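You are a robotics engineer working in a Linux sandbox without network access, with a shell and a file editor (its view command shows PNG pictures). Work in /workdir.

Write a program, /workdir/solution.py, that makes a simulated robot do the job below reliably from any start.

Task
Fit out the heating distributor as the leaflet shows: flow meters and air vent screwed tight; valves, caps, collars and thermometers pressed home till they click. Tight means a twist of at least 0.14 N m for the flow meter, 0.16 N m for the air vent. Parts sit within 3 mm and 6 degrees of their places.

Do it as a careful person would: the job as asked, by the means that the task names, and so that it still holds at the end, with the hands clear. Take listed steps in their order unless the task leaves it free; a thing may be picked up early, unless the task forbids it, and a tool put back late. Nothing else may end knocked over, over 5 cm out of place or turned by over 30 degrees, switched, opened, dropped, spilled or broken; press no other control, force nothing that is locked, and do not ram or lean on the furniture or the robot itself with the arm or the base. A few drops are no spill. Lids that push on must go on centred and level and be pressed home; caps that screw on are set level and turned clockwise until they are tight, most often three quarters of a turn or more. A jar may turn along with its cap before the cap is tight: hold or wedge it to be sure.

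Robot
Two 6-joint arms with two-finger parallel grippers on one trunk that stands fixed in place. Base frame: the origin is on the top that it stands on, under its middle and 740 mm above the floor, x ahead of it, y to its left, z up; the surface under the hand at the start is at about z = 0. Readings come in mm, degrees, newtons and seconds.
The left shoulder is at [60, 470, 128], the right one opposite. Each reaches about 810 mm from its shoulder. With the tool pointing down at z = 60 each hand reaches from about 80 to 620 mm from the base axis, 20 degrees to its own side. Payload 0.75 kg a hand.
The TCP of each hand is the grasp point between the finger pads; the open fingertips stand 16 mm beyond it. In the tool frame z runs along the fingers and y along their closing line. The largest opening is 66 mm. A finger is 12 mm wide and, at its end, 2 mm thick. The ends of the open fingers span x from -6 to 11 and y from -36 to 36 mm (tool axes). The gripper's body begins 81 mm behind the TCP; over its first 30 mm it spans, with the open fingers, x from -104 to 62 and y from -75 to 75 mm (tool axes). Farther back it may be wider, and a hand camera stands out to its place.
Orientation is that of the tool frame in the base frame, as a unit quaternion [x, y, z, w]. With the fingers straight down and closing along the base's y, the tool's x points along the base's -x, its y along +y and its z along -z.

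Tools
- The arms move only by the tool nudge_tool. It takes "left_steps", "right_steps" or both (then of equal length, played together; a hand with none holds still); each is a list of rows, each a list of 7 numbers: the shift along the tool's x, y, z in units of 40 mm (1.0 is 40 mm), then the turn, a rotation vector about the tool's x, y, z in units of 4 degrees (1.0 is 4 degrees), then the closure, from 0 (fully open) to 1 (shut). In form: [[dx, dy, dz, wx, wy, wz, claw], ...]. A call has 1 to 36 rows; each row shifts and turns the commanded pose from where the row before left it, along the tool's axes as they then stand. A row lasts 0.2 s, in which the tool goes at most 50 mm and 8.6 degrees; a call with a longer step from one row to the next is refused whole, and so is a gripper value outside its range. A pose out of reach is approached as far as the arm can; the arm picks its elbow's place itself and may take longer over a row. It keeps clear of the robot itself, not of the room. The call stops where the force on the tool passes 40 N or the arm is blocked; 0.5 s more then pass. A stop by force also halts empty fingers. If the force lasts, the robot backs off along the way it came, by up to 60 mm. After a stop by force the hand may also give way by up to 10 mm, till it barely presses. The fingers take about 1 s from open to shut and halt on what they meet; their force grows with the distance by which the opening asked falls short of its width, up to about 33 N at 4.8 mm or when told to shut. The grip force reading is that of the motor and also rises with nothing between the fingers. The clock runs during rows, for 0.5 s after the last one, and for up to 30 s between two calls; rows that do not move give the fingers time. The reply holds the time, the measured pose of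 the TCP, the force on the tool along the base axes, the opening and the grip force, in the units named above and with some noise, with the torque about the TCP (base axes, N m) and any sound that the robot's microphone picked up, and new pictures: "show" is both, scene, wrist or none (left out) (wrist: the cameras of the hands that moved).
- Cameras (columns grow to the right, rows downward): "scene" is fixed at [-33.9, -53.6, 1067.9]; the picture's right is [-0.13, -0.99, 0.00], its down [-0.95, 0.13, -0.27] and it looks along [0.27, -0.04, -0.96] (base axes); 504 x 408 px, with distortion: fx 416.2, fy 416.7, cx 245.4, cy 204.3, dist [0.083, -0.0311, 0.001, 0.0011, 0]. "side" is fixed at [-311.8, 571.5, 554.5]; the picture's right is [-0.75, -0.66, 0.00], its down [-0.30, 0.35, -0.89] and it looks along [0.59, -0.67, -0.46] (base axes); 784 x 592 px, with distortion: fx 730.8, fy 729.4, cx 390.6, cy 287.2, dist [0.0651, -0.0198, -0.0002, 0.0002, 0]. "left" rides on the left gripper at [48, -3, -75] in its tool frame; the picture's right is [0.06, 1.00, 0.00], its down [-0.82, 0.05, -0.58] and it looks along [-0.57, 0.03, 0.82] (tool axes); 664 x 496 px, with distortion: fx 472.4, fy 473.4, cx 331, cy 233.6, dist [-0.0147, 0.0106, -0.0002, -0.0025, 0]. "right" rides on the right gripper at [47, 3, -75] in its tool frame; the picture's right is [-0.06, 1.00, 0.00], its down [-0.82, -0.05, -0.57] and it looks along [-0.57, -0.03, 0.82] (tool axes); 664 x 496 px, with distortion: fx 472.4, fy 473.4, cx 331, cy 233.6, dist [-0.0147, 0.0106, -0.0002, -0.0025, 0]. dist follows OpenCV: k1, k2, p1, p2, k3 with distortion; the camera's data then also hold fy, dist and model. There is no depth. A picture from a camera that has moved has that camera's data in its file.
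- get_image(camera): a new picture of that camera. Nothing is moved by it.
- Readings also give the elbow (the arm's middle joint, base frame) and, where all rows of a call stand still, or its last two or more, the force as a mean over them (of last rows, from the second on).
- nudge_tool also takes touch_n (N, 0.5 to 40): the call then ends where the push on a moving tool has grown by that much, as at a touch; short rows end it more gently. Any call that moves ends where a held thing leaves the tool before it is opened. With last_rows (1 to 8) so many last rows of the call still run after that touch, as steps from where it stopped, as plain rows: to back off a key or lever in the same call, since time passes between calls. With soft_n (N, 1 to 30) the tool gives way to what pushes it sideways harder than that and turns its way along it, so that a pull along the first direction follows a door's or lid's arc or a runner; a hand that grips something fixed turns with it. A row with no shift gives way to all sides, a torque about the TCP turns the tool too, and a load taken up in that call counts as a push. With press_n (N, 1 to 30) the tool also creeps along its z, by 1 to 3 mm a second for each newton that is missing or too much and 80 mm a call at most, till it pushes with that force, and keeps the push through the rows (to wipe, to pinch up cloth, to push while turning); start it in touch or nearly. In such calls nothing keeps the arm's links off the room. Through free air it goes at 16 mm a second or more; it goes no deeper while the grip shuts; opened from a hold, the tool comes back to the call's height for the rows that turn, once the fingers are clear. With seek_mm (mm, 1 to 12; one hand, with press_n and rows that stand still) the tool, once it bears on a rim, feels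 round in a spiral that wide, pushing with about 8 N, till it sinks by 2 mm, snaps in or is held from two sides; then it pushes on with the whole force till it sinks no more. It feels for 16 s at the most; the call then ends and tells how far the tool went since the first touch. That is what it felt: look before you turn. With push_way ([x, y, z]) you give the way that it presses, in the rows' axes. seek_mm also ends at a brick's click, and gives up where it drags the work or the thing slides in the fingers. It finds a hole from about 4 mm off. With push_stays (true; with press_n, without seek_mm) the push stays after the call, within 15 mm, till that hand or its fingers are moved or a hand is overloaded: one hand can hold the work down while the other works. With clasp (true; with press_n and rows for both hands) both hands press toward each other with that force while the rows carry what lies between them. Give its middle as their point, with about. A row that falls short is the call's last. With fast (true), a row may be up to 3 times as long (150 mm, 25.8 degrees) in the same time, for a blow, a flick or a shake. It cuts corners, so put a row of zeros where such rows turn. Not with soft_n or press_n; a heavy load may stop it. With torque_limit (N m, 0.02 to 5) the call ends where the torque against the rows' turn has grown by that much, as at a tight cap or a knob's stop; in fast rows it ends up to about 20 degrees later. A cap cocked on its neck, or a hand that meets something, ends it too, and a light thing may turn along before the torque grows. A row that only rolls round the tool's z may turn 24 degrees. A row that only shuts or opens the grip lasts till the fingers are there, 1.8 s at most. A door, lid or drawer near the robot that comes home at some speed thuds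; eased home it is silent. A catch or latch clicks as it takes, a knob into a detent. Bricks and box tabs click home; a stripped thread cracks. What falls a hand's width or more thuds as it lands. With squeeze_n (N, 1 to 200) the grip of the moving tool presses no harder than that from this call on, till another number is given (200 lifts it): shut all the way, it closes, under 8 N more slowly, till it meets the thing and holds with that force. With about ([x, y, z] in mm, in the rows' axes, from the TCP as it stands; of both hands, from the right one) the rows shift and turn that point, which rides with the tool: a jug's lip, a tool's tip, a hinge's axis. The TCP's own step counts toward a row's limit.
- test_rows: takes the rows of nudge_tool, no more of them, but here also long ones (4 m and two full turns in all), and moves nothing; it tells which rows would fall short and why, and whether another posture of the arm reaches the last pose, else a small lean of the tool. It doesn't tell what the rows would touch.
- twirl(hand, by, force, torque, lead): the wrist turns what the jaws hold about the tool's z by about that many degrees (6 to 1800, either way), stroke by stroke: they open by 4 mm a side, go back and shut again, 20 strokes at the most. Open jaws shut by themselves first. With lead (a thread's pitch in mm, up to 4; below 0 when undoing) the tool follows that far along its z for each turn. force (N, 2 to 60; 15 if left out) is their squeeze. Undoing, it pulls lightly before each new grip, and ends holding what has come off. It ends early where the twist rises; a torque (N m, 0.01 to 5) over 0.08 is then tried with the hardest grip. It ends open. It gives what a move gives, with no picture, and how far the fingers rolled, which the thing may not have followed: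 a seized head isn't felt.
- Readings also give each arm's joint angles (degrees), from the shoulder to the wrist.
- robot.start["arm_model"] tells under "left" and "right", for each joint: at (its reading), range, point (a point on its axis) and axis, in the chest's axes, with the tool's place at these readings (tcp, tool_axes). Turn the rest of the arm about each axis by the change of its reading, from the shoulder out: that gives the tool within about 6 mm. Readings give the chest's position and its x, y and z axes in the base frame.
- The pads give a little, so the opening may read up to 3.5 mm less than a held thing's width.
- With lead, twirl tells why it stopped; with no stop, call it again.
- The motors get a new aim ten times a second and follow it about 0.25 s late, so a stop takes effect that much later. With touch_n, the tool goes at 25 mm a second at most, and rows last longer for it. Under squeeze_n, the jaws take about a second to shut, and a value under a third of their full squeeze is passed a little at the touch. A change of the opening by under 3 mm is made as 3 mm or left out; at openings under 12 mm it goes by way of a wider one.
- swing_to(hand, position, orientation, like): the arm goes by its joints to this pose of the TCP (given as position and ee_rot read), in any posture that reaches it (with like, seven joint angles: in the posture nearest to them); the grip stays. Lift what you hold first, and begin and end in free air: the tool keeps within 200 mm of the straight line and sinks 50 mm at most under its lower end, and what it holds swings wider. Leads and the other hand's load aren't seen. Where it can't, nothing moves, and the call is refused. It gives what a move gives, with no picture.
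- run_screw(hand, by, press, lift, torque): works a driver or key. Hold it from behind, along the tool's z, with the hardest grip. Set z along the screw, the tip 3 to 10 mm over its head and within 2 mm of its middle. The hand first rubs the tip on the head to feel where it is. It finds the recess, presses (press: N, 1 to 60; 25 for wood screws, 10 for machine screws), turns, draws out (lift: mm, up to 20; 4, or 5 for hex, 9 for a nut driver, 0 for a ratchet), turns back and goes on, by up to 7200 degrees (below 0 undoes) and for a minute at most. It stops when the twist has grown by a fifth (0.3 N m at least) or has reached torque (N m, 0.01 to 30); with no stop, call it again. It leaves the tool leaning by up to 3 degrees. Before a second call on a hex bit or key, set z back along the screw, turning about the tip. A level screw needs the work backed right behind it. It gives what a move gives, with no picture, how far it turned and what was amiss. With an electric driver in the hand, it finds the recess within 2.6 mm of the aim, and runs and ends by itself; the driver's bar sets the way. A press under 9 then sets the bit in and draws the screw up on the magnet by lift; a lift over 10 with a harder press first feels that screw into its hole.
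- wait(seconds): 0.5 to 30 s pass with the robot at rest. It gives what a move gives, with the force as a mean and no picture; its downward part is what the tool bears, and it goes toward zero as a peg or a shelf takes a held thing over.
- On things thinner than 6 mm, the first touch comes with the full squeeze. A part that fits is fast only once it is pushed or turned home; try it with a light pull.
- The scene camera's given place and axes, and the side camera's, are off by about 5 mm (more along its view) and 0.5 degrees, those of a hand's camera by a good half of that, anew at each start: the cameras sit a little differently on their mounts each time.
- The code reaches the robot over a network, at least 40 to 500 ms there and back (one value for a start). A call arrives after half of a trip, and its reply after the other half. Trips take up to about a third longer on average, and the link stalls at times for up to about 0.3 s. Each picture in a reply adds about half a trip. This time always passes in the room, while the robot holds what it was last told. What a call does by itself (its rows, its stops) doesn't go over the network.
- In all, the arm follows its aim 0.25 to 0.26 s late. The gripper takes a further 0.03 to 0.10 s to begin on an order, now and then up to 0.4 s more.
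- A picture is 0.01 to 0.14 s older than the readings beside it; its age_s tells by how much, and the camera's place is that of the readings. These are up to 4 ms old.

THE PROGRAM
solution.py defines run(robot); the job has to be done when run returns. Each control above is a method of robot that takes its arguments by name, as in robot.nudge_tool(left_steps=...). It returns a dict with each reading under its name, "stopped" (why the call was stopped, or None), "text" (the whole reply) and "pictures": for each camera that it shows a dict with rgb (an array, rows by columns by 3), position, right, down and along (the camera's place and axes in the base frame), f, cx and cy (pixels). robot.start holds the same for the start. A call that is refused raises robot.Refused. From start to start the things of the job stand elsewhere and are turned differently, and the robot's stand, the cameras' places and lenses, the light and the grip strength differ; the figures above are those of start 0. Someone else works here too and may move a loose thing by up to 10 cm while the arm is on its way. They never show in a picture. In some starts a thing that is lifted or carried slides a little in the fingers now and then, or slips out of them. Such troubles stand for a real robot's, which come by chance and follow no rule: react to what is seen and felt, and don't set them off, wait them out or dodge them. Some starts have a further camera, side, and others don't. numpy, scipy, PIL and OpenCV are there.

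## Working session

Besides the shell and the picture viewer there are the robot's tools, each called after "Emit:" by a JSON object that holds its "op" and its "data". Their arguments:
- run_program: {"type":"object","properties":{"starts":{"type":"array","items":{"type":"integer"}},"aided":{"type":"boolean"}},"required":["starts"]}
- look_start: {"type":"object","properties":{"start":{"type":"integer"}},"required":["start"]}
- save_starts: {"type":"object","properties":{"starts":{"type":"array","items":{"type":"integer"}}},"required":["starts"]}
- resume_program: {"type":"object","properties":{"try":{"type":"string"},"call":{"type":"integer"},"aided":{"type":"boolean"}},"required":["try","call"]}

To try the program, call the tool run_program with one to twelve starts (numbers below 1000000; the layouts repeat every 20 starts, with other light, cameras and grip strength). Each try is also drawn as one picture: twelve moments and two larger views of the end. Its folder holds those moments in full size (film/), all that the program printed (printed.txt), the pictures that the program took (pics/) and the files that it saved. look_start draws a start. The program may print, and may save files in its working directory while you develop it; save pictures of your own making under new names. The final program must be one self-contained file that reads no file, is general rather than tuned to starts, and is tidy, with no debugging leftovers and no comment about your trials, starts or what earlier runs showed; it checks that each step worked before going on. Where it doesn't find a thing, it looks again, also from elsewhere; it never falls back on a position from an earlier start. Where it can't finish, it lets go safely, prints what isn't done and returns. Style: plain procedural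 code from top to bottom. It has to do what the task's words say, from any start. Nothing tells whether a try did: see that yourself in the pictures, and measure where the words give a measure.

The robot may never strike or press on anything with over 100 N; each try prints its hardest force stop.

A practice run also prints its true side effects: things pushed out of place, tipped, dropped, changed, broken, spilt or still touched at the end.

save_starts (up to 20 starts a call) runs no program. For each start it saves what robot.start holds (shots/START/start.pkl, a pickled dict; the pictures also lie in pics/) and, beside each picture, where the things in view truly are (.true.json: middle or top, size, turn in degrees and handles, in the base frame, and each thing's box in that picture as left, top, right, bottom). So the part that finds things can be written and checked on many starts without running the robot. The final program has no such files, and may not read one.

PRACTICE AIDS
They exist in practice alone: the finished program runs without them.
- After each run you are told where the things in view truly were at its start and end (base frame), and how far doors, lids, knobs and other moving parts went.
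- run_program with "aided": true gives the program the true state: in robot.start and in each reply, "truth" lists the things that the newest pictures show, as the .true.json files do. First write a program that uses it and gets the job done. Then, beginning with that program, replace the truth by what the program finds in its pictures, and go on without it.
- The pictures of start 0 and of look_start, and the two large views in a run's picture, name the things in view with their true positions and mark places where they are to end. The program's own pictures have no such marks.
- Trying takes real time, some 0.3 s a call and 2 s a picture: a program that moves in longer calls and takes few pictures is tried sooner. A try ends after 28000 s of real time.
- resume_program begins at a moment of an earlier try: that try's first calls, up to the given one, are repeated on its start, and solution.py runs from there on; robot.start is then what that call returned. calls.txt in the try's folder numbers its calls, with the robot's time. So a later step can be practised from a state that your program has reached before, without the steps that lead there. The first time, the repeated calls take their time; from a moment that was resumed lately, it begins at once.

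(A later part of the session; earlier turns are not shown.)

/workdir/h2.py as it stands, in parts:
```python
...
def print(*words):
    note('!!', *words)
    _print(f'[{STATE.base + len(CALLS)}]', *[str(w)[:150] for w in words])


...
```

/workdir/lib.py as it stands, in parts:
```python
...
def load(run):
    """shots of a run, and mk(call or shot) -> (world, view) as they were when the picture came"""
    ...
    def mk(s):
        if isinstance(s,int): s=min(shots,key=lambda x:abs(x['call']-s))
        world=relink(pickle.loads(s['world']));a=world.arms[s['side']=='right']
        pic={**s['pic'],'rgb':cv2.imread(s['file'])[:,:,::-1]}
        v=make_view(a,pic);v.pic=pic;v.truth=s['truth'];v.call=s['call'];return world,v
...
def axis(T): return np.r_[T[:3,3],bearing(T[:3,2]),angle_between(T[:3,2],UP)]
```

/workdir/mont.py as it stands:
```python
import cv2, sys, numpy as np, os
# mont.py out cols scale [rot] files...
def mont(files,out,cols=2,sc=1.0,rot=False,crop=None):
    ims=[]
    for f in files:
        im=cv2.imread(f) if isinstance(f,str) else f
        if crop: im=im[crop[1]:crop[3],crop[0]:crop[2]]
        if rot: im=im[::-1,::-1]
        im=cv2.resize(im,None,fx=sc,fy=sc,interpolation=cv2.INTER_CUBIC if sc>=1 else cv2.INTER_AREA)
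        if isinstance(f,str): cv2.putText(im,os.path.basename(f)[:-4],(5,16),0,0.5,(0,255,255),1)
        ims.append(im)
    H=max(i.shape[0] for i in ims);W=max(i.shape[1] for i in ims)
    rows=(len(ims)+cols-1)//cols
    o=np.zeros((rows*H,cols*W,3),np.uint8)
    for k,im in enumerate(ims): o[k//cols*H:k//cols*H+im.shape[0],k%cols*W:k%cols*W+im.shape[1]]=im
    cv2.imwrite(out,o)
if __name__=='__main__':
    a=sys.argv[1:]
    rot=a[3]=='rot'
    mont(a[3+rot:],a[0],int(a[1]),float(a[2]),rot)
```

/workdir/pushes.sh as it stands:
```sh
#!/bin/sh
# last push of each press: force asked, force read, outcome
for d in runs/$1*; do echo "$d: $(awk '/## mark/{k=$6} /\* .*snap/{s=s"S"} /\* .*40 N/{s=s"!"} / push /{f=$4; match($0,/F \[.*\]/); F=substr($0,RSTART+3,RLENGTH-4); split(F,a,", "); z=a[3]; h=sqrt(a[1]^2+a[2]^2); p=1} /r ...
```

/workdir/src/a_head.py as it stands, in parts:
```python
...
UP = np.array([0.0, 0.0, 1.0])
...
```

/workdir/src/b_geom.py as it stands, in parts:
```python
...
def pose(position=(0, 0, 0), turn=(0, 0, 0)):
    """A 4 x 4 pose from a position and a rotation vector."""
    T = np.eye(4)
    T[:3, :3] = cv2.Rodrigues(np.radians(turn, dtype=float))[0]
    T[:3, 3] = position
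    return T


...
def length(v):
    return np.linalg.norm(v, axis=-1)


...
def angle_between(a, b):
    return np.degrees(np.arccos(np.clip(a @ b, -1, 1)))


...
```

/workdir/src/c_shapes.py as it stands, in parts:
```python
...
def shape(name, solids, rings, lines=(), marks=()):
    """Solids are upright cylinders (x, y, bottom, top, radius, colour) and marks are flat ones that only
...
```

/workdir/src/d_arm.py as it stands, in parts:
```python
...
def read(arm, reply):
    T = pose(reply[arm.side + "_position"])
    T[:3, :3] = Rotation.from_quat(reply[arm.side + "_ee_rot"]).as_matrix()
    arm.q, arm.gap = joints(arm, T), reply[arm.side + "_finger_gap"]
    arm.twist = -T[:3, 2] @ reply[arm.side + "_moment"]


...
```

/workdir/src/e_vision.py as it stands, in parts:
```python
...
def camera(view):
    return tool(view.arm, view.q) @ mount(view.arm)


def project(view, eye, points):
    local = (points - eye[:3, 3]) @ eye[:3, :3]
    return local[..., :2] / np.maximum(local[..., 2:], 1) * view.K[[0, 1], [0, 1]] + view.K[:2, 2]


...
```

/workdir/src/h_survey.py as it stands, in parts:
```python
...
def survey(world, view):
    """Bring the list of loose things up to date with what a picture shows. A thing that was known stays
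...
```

View /workdir/v/a.png

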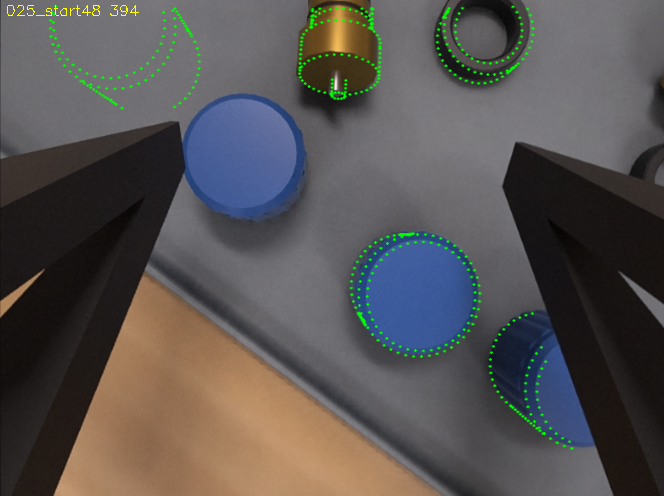

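```bash
cd /workdir; cat lib.py | tail -32; ./pushes.sh 025 | grep -o 'start[0-9]*\|[a-z]*[0-9]*([-0-9]*/[0-9]*)S*! *[a-z0-9(/)]*S*' | tr '\n' ' '
```

```text
    kinds = [r[0] for r in RESTS] + [r[0].bare for r in RESTS] + [METER_NEST, VENT_NEST, VALVE_NEST, STEM_NEST]
    def same(s):
        return min((k for k in kinds if k.name == s.name and (k.nest is None) == (s.nest is None)), key=lambda k: abs(k.half - s.half) + abs(k.solids[0, 4] - s.solids[0, 4]))
    for t in world.things + [a.held for a in world.arms if a.held]:
        t.shape = same(t.shape)
    fresh = leaflet()
    for new, old in zip(sum(fresh, []), sum(world.steps, [])):
        vars(new).update({k: v for k, v in vars(old).items() if k in ('foot', 'done', 'turned', 'clicks', 'presses')})
    world.steps = fresh
    vars(world).setdefault('failed_grips', []); vars(world).setdefault('leeway', 0); vars(world).setdefault('lay_downs', 0)
    world.distributor.shape = assembly(world)
    return world
def load(run):
    """shots of a run, and mk(call or shot) -> (world, view) as they were when the picture came"""
    run=glob.glob(f'/workdir/runs/{run}*')[0] if '/' not in run else run
    start,shots=pickle.load(open(run+'/log.pkl','rb'))
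    files=sorted(glob.glob(run+'/pics/*.json'),key=lambda f:int(f.split('/')[-1].split('_')[0]))
    files=[(f[:-5]+'.png',json.load(open(f))) for f in files if 'true' not in f];k=0
    for s in shots:
        while length(np.array(files[k][1].get('position',(0,0,0)))-s['pic']['position'])>.06: k+=1
        s['file']=files[k][0];k+=1
    def mk(s):
        if isinstance(s,int): s=min(shots,key=lambda x:abs(x['call']-s))
        world=relink(pickle.loads(s['world']));a=world.arms[s['side']=='right']
        pic={**s['pic'],'rgb':cv2.imread(s['file'])[:,:,::-1]}
        v=make_view(a,pic);v.pic=pic;v.truth=s['truth'];v.call=s['call'];return world,v
    return shots,mk
KINDS={k.name:k for k in(FLOW_METER,AIR_VENT,COLLAR,VALVE,CAP,RED_THERMOMETER,BLUE_THERMOMETER)}
def crop(v,im,pt,sc,w=130,h=130):
    u=(project(v,camera(v),pt)*sc).astype(int);im=cv2.copyMakeBorder(im,*[int(300*sc)]*4,0);u+=int(300*sc)
    return im[u[1]-int(h*sc):u[1]+int(h*sc),u[0]-int(w*sc):u[0]+int(w*sc)]
def axis(T): return np.r_[T[:3,3],bearing(T[:3,2]),angle_between(T[:3,2],UP)]
start40 start41 re33(-2/5)! re13(18/5)S start42 start43 re29(4/6)! re29(4/2)S start44 start45 bl29(1/2)! bl25(26/12)S start46 start47 start48 start49 start50 start51 
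```

```bash
cd /workdir; cat > t40.py <<'E'
# survey on the arrival picture of each take: what changes?
from lib import *
import re
for run in sys.argv[1:]:
    d=glob.glob(f'runs/{run}*')[0];shots,mk=load(d);lines=open(d+'/trace.txt').read().split('\n');chosen=None;times=[]
    for l in lines:
        if ' choose ' in l and 'None'!=l.split()[-1].strip() or ' choose ' in l and 'cost' in l: chosen=np.array(re.search(r'\[([^\]]*)\]',l.split('choose')[1])[1].split(),float)[:3]
        if re.search(r'\]   take (gap|raised)',l):
            m=int(l[1:].split()[0]);s=[s for s in shots if s['call']<=m][-1];w,v=mk(s)
            item=min(w.things,key=lambda t:length(t.pose[:3,3]-chosen));before=[(t,t.pose.copy()) for t in w.things]
            t0=time.process_time();survey(w,v);times.append(time.process_time()-t0);msg=[]
            for t,p in before:
                if not any(t is o for o in w.things): msg.append(f'{"ITEM " if t is item else ""}LOST {t.shape.name} {axis(p).round()}')
                elif length(t.pose[:3,3]-p[:3,3])>5 or angle_between(t.pose[:3,2],p[:3,2])>12: msg.append(f'{"ITEM " if t is item else ""}shift {t.shape.name} {(t.pose[:3,3]-p[:3,3]).round()} {angle_between(t.pose[:3,2],p[:3,2]):.0f}')
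            for o in w.things:
                if not any(o is t for t,p in before):
                    T=min((t for t in v.truth if 'centre' in t),key=lambda t:length(np.array(t['centre'])-o.pose[:3,3]))
                    msg.append(f'NEW {o.shape.name}{"/n" if o.shape.nest else ""} {axis(o.pose).round()} (true {T["name"][:8]} {length(np.array(T["centre"])-o.pose[:3,3]):.0f} mm)')
            if msg: print(run,s['call'],' | '.join(msg),flush=True)
    print(run,len(times),'takes, cpu %.1f max %.1f'%(np.mean(times),max(times)),flush=True)
E
(OMP_NUM_THREADS=1 timeout 560 python3 t40.py 025_start48 025_start40 025_start41 025_start42 025_start43 025_start44 > v/a.txt 2>&1 & OMP_NUM_THREADS=1 timeout 560 python3 t40.py 025_start45 025_start46 025_start47 025_start49 025_start50 025_start51 > v/b.txt 2>&1; wait); cat v/a.txt v/b.txt | cut -c1-260
```

```text
025_start48 33 LOST flow meter [325.00 -265.00  13.00 -10.00  99.00] | NEW flow meter [324.00 -266.00  15.00  -9.00  97.00] (true flow met 6 mm)
025_start48 183 LOST blue thermometer [399.00 324.00  25.00 175.00   0.00] | LOST valve insert [371.00 231.00  16.00   7.00  82.00] | NEW nest [399.00 324.00  15.00   0.00   0.00] (true blue the 8 mm)
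025_start48 319 ITEM LOST collar [276.00 -248.00  10.00  56.00   0.00] | NEW cap [259.00 384.00  19.00  86.00   0.00] (true valve ca 22 mm)
025_start48 382 NEW valve insert [354.00 256.00  16.00  94.00  80.00] (true valve in 2 mm)
025_start48 394 LOST cap [261.00 405.00  18.00 -144.00   0.00] | NEW cap [254.00 358.00  18.00 -91.00   0.00] (true valve ca 2 mm)
025_start48 406 LOST nest [323.00 -317.00   9.00 157.00   1.00] | LOST nest [325.00 -239.00  10.00 -24.00   0.00] | LOST nest [321.00 -395.00   9.00 154.00   0.00] | LOST nest [393.00 -397.00   9.00 -49.00   0.00]
025_start48 508 LOST red thermometer [395.00 -240.00  23.00 -125.00   0.00] | LOST nest [393.00 -397.00   9.00 -49.00   0.00] | NEW nest [395.00 -240.00  15.00   0.00   0.00] (true red ther 10 mm)
025_start48 531 LOST red thermometer [395.00 -240.00  23.00 -125.00   0.00] | NEW nest [395.00 -240.00  15.00   0.00   0.00] (true red ther 10 mm)
025_start48 555 LOST nest [328.00 246.00   7.00 -92.00   1.00] | LOST nest [330.00 325.00   7.00 -63.00   1.00]
025_start48 19 takes, cpu 5.1 max 12.4
025_start40 99 LOST cap [234.00 178.00  18.00 -173.00   0.00] | LOST valve insert [319.00 229.00  15.00 -112.00  81.00] | LOST valve insert [331.00 343.00  21.00 -171.00   1.00] | LOST nest [331.00 186.00   7.00 -70.00   0.00] | NEW nest [331.00 343.00   8.00 
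025_start40 274 LOST cap [234.00 178.00  18.00 -173.00   0.00]
025_start40 339 LOST cap [234.00 178.00  18.00 -173.00   0.00]
025_start40 379 shift nest [  0.00  -5.00  -2.00] 0
025_start40 404 LOST nest [328.00 266.00  11.00 169.00   0.00] | NEW nest [331.00 265.00   7.00 -54.00   0.00] (true valve ca 38 mm)
025_start40 17 takes, cpu 4.6 max 8.7
025_start41 50 shift air vent [ -2.00  -4.00   3.00] 0
025_start41 101 ITEM LOST flow meter [273.00 -208.00  16.00 -162.00 102.00] | NEW flow meter [262.00 -213.00  14.00 -162.00  99.00] (true flow met 10 mm)
025_start41 268 LOST cap [253.00 435.00  18.00 165.00   0.00] | LOST blue thermometer [396.00 362.00  25.00 -173.00   1.00] | LOST cap [274.00 331.00  19.00 157.00   0.00] | LOST cap [268.00 273.00  19.00 119.00   0.00] | LOST valve insert [335.00 249.00  15.0
025_start41 328 LOST cap [253.00 435.00  18.00 165.00   0.00] | LOST blue thermometer [396.00 362.00  25.00 -173.00   1.00] | LOST cap [274.00 331.00  19.00 157.00   0.00] | LOST cap [268.00 273.00  19.00 119.00   0.00] | LOST valve insert [335.00 249.00  15.0
025_start41 462 LOST red thermometer [402.00 -184.00  24.00 166.00   1.00] | LOST nest [405.00 -340.00   9.00  -2.00   0.00] | NEW nest [402.00 -184.00  15.00   0.00   0.00] (true red ther 9 mm)
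025_start41 19 takes, cpu 4.8 max 9.4
025_start42 33 LOST cap [257.00 393.00  18.00 151.00   0.00] | LOST cap [237.00 306.00  18.00  76.00   0.00] | LOST cap [278.00 209.00  18.00  56.00   0.00] | LOST valve insert [305.00 341.00  15.00  62.00  80.00] | LOST valve insert [322.00 284.00  14.00 -93.
025_start42 175 LOST blue thermometer [396.00 314.00  23.00 -152.00   0.00] | NEW nest [396.00 314.00  15.00   0.00   0.00] (true blue the 9 mm)
025_start42 291 LOST cap [257.00 393.00  18.00 151.00   0.00] | LOST blue thermometer [396.00 314.00  23.00 -152.00   0.00] | LOST cap [278.00 209.00  18.00  56.00   0.00] | LOST valve insert [305.00 341.00  15.00  62.00  80.00] | NEW nest [396.00 314.00  15.0
025_start42 465 LOST red thermometer [394.00 -239.00  24.00 -141.00   0.00] | LOST nest [323.00 -317.00  11.00 -172.00   0.00] | NEW nest [394.00 -239.00  15.00   0.00   0.00] (true red ther 10 mm)
025_start42 533 LOST nest [325.00 313.00   4.00 -27.00   0.00] | LOST nest [322.00 317.00  10.00 152.00   0.00] | LOST nest [326.00 235.00   6.00 -72.00   0.00] | LOST nest [326.00 392.00   8.00 -27.00   0.00]
025_start42 16 takes, cpu 3.7 max 8.1
025_start43 44 LOST collar [251.00 -344.00  10.00 169.00   0.00] | NEW collar [282.00 -342.00   9.00 -10.00   1.00] (true locking  4 mm) | NEW flow meter [303.00 -332.00  23.00 158.00  77.00] (true locking  24 mm)
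025_start43 276 LOST cap [260.00 399.00  18.00 148.00   0.00] | LOST blue thermometer [395.00 314.00  23.00 159.00   1.00] | LOST cap [257.00 321.00  18.00 128.00   0.00] | LOST cap [248.00 265.00  18.00  80.00   0.00] | LOST valve insert [364.00 264.00  15.00
025_start43 304 LOST cap [260.00 399.00  18.00 148.00   0.00] | LOST blue thermometer [395.00 314.00  23.00 159.00   1.00] | LOST cap [257.00 321.00  18.00 128.00   0.00] | LOST cap [248.00 265.00  18.00  80.00   0.00] | LOST valve insert [364.00 264.00  15.00
025_start43 486 LOST red thermometer [395.00 -238.00  23.00 -130.00   0.00] | NEW nest [395.00 -238.00  15.00   0.00   0.00] (true red ther 10 mm)
025_start43 512 LOST nest [323.00 238.00   6.00 -46.00   1.00] | LOST nest [326.00 317.00   6.00 -44.00   1.00]
025_start43 17 takes, cpu 5.6 max 10.3
025_start44 89 LOST valve insert [353.00 373.00  15.00   1.00  82.00] | LOST valve insert [324.00 394.00  22.00 -161.00   1.00] | LOST valve insert [307.00 259.00  15.00  14.00  80.00] | LOST nest [334.00 238.00   7.00 -76.00   0.00] | LOST nest [329.00 316.00
025_start44 148 LOST blue thermometer [398.00 320.00  24.00 161.00   0.00] | NEW nest [398.00 320.00  15.00   0.00   0.00] (true blue the 9 mm)
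025_start44 237 ITEM LOST collar [255.00 -392.00  14.00 -149.00  22.00] | NEW collar [255.00 -392.00  11.00 -166.00   0.00] (true locking  3 mm)
025_start44 472 shift nest [  5.00  -2.00   8.00] 0 | LOST red thermometer [396.00 -236.00  23.00 -152.00   1.00] | NEW nest [396.00 -236.00  15.00   0.00   0.00] (true red ther 9 mm)
025_start44 522 LOST nest [334.00 237.00   7.00 -100.00   1.00] | LOST nest [329.00 316.00   8.00 -75.00   0.00] | LOST nest [325.00 394.00   8.00 -61.00   0.00]
025_start44 18 takes, cpu 5.0 max 9.7
025_start45 102 LOST cap [252.00 395.00  18.00 149.00   0.00] | LOST blue thermometer [391.00 317.00  24.00 169.00   1.00] | LOST cap [234.00 288.00  18.00  79.00   0.00] | LOST cap [272.00 222.00  17.00 103.00   0.00] | LOST valve insert [356.00 204.00  14.00
025_start45 185 LOST blue thermometer [391.00 317.00  24.00 169.00   1.00] | NEW nest [391.00 317.00  15.00   0.00   0.00] (true blue the 13 mm)
025_start45 315 LOST cap [252.00 395.00  18.00 149.00   0.00] | LOST blue thermometer [391.00 317.00  24.00 169.00   1.00] | LOST cap [272.00 222.00  17.00 103.00   0.00] | LOST valve insert [322.00 394.00  22.00 -145.00   1.00] | LOST valve insert [356.00 204
025_start45 528 LOST nest [325.00 -236.00   9.00  70.00   0.00] | LOST nest [324.00 -393.00   9.00 176.00   0.00] | LOST nest [324.00 -314.00  10.00 -169.00   1.00] | LOST red thermometer [394.00 -236.00  23.00 -163.00   0.00] | NEW nest [394.00 -236.00  15.00
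025_start45 550 LOST nest [315.00 395.00  10.00 111.00   0.00] | NEW nest [320.00 394.00   8.00 -142.00   0.00] (true valve ca 61 mm)
025_start45 573 shift blue thermometer [  5.00  -0.00  -1.00] 0 | LOST nest [323.00 237.00   6.00 -42.00   1.00] | LOST nest [321.00 317.00   7.00 -60.00   0.00] | LOST nest [315.00 395.00  10.00 111.00   0.00]
025_start45 608 NEW nest [322.00 241.00   8.00 -170.00   0.00] (true blue the 109 mm)
025_start45 18 takes, cpu 5.0 max 8.6
025_start46 44 LOST collar [254.00 -264.00  10.00  37.00   0.00] | NEW collar [227.00 -330.00  15.00   0.00  14.00] (true locking  18 mm) | NEW collar [250.00 -264.00  13.00 -14.00  10.00] (true locking  3 mm)
025_start46 256 LOST cap [262.00 334.00  18.00 107.00   0.00] | LOST blue thermometer [403.00 260.00  24.00 167.00   1.00] | LOST valve insert [351.00 281.00  16.00 157.00  81.00] | LOST cap [234.00 256.00  18.00  71.00   0.00] | LOST cap [256.00 201.00  18.00
025_start46 337 LOST nest [403.00 -444.00   9.00 -177.00   0.00] | LOST red thermometer [400.00 -288.00  24.00 -115.00   0.00] | NEW nest [400.00 -288.00  15.00   0.00   0.00] (true red ther 9 mm)
025_start46 386 LOST nest [403.00 -444.00   9.00 -113.00   0.00]
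025_start46 433 LOST nest [336.00 180.00   8.00 -82.00   1.00] | NEW nest [333.00 180.00  11.00 -174.00   0.00] (true valve in 35 mm)
025_start46 471 LOST nest [403.00 -445.00   9.00 -96.00   0.00]
025_start46 550 LOST valve insert [458.00  -4.00  13.00 -116.00  81.00]
025_start46 21 takes, cpu 4.8 max 11.4
025_start47 33 LOST cap [266.00 391.00  18.00 161.00   0.00] | LOST cap [263.00 286.00  19.00  73.00   0.00] | LOST cap [234.00 202.00  18.00  49.00   0.00] | LOST valve insert [296.00 209.00  15.00 -56.00  82.00]
025_start47 166 LOST blue thermometer [405.00 312.00  24.00 162.00   0.00] | NEW nest [405.00 312.00  15.00   0.00   0.00] (true blue the 10 mm)
025_start47 444 LOST nest [336.00 234.00   7.00 -38.00   1.00] | NEW nest [335.00 235.00   8.00  74.00   0.00] (true valve in 47 mm)
025_start47 506 LOST nest [330.00 -239.00  10.00  18.00   0.00] | LOST nest [330.00 -317.00   9.00 154.00   1.00]
025_start47 18 takes, cpu 4.5 max 12.6
025_start49 475 LOST red thermometer [398.00 -239.00  24.00 -160.00   1.00] | LOST nest [399.00 -395.00   9.00  -7.00   0.00] | NEW nest [398.00 -239.00  15.00   0.00   0.00] (true red ther 9 mm)
025_start49 529 LOST red thermometer [398.00 -239.00  24.00 -160.00   1.00] | LOST nest [329.00 -238.00   9.00  86.00   0.00] | LOST nest [399.00 -395.00   9.00  -7.00   0.00] | LOST nest [328.00 -315.00   9.00 171.00   1.00] | NEW nest [398.00 -239.00  15.00 
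025_start49 556 LOST red thermometer [398.00 -239.00  24.00 -160.00   1.00] | LOST red thermometer [241.00 -392.00  21.00 -11.00 100.00] | LOST nest [329.00 -238.00   9.00  86.00   0.00] | LOST nest [327.00 -394.00   9.00 166.00   0.00] | LOST nest [399.00 -39
025_start49 583 LOST nest [325.00 237.00   7.00 -70.00   0.00] | LOST nest [327.00 315.00   7.00 -81.00   0.00] | LOST nest [330.00 394.00   8.00 -35.00   0.00]
025_start49 17 takes, cpu 4.6 max 9.6
025_start50 86 LOST nest [336.00 314.00   8.00 -62.00   0.00] | LOST cap [239.00 315.00  18.00 122.00   0.00] | LOST valve insert [375.00 226.00  15.00 -68.00  81.00] | LOST valve insert [370.00 277.00  15.00  20.00  80.00] | LOST nest [337.00 236.00   7.00 -5
025_start50 164 LOST blue thermometer [405.00 315.00  25.00 177.00   1.00] | NEW nest [405.00 315.00  15.00   0.00   0.00] (true blue the 10 mm)
025_start50 322 ITEM LOST collar [241.00 -214.00  10.00  63.00   0.00] | NEW collar [290.00 -260.00  10.00 -148.00   0.00] (true locking  6 mm)
025_start50 332 LOST nest [336.00 314.00   8.00 -62.00   0.00] | LOST cap [239.00 315.00  18.00 122.00   0.00] | LOST cap [240.00 215.00  18.00 117.00   0.00] | LOST valve insert [335.00 393.00  22.00 -158.00   1.00] | LOST valve insert [373.00 227.00  15.00 -
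025_start50 492 LOST nest [408.00 -395.00   7.00 134.00   0.00] | LOST red thermometer [406.00 -239.00  24.00 -139.00   1.00] | NEW nest [406.00 -239.00  15.00   0.00   0.00] (true red ther 10 mm)
025_start50 19 takes, cpu 5.2 max 10.0
025_start51 89 LOST cap [260.00 391.00  18.00 134.00   0.00] | LOST blue thermometer [407.00 326.00  25.00 172.00   1.00] | LOST cap [274.00 204.00  18.00 155.00   0.00] | NEW nest [407.00 326.00  15.00   0.00   0.00] (true blue the 8 mm)
025_start51 426 LOST red thermometer [398.00 -239.00  23.00 -69.00   0.00] | NEW nest [398.00 -239.00  15.00   0.00   0.00] (true red ther 8 mm)
025_start51 453 LOST red thermometer [398.00 -239.00  23.00 -69.00   0.00] | LOST nest [398.00 -395.00   8.00  13.00   0.00] | NEW nest [398.00 -239.00  15.00   0.00   0.00] (true red ther 8 mm)
025_start51 528 LOST red thermometer [398.00 -239.00  23.00 -69.00   0.00] | LOST nest [398.00 -395.00   8.00  13.00   0.00] | LOST nest [329.00 -239.00   9.00  65.00   0.00] | LOST nest [329.00 -317.00   8.00 176.00   0.00] | NEW nest [398.00 -239.00  15.00  
025_start51 554 LOST nest [345.00 241.00   7.00 -104.00   0.00] | LOST nest [337.00 319.00   7.00 -61.00   0.00] | LOST nest [329.00 397.00   8.00  65.00   0.00]
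025_start51 15 takes, cpu 4.4 max 7.0
```

```bash
cd /workdir; python3 - <<'E'
from lib import *
for run,name,pos in (('025_start46','valve insert',(458,-4)),('025_start49','red thermometer',(241,-392))):
    shots,mk=load(run)
    for i,s in enumerate(shots):
        w=pickle.loads(s['world'])
        if any(t.shape.name==name and length(t.pose[:2,3]-pos)<8 for t in w.things):
            print(run,'made at',shots[i-1]['call'],[(round(t.quality,2),round(t.colour,2),round(t.merit,2)) for t in w.things if t.shape.name==name and length(t.pose[:2,3]-pos)<8]);
            cv2.imwrite(f'v/ph_{run[-2:]}.png',cv2.imread(shots[i-1]['file']))
            w0,v=mk(shots[i-1]);print(project(v,camera(v),np.array([*pos,15.])));break
E
python3 - <<'E'
import cv2,numpy as np
cv2.imwrite('/workdir/v/a.png',np.hstack([cv2.imread(f'/workdir/v/ph_{k}.png') for k in (46,49)]))
E
```

```text
025_start46 made at 548 [(np.float64(0.3), np.float64(0.68), np.float64(0.66))]
[565.41 418.44]
025_start49 made at 366 [(np.float64(0.28), np.float64(0.78), np.float64(0.65))]
[ 84.60  26.89]
```

View /workdir/v/a.png

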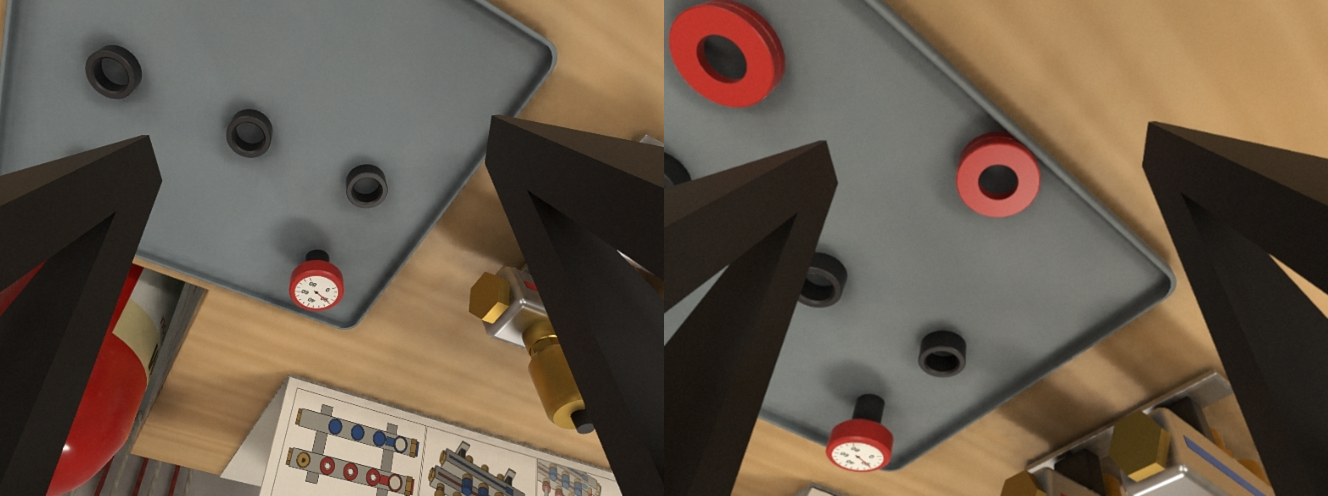

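```bash
cd /workdir; cat > t41.py <<'E'
# new things in the logs: quality of real ones and of phantoms
from lib import *
NAMES={'flow meter':'flow meter','air vent':'air vent','collar':'locking collar','valve insert':'valve insert','cap':'valve cap','red thermometer':'red thermometer','blue thermometer':'blue thermometer'}
real=[]
for d in sorted(glob.glob('runs/02[45]*')):
    start,shots=pickle.load(open(d+'/log.pkl','rb'));seen=set()
    for a,b in zip(shots,shots[1:]):
        w=pickle.loads(b['world']);w0=pickle.loads(a['world'])
        for t in w.things:
            if t.shape.name=='nest' or not hasattr(t,'quality') or any(o.shape.name==t.shape.name and length(o.pose[:3,3]-t.pose[:3,3])<12 for o in w0.things): continue
            T=[u for s in (a,b) for u in s['truth'] if u['name']==NAMES[t.shape.name] and length(np.array(u['centre'])-t.pose[:3,3])<20]
            if T: real.append((t.quality,t.merit,t.shape.name,min(abs(u['tilt']-angle_between(t.pose[:3,2],UP)) for u in T)))
            else: print(d[5:],a['call'],t.shape.name,axis(t.pose).round(),'q %.2f c %.2f m %.2f'%(t.quality,t.colour,t.merit))
q=np.array([r[0] for r in real]);print(len(q),np.percentile(q,[0,1,2,5,10,50]).round(2))
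print([(n[:5],round(float(q),2),round(float(m),2),round(e)) for q,m,n,e in real if q<0.4 or e>12])
E
python3 t41.py
```

```text
025_start46 548 valve insert [458.00  -4.00  13.00 -116.00  81.00] q 0.30 c 0.68 m 0.66
025_start49 366 red thermometer [241.00 -392.00  21.00 -11.00 100.00] q 0.28 c 0.78 m 0.65
376 [  0.30   0.34   0.36   0.39   0.43   0.59]
[('flow ', 0.38, 0.85, 0), ('flow ', 0.34, 0.93, 1), ('flow ', 0.33, 0.91, 1), ('flow ', 0.38, 0.82, 0), ('flow ', 0.35, 0.92, 0), ('flow ', 0.4, 0.69, 14), ('flow ', 0.38, 0.96, 0), ('valve', 0.36, 0.66, 0), ('colla', 0.73, 1.13, 17), ('flow ', 0.4, 0.97, 1), ('flow ', 0.39, 0.77, 0), ('flow ', 0.39, 0.96, 1), ('colla', 0.74, 1.15, 16), ('flow ', 0.38, 0.84, 0), ('flow ', 0.37, 0.9, 0), ('flow ', 0.33, 0.84, 0), ('flow ', 0.4, 0.8, 1), ('flow ', 0.3, 0.89, 0), ('flow ', 0.38, 0.96, 1), ('colla', 0.66, 1.14, 19), ('flow ', 0.34, 0.91, 1), ('flow ', 0.38, 0.96, 1), ('colla', 0.67, 1.16, 19), ('flow ', 0.37, 0.87, 0), ('flow ', 0.39, 0.86, 1), ('flow ', 0.34, 0.92, 1), ('flow ', 0.37, 0.95, 1)]
```

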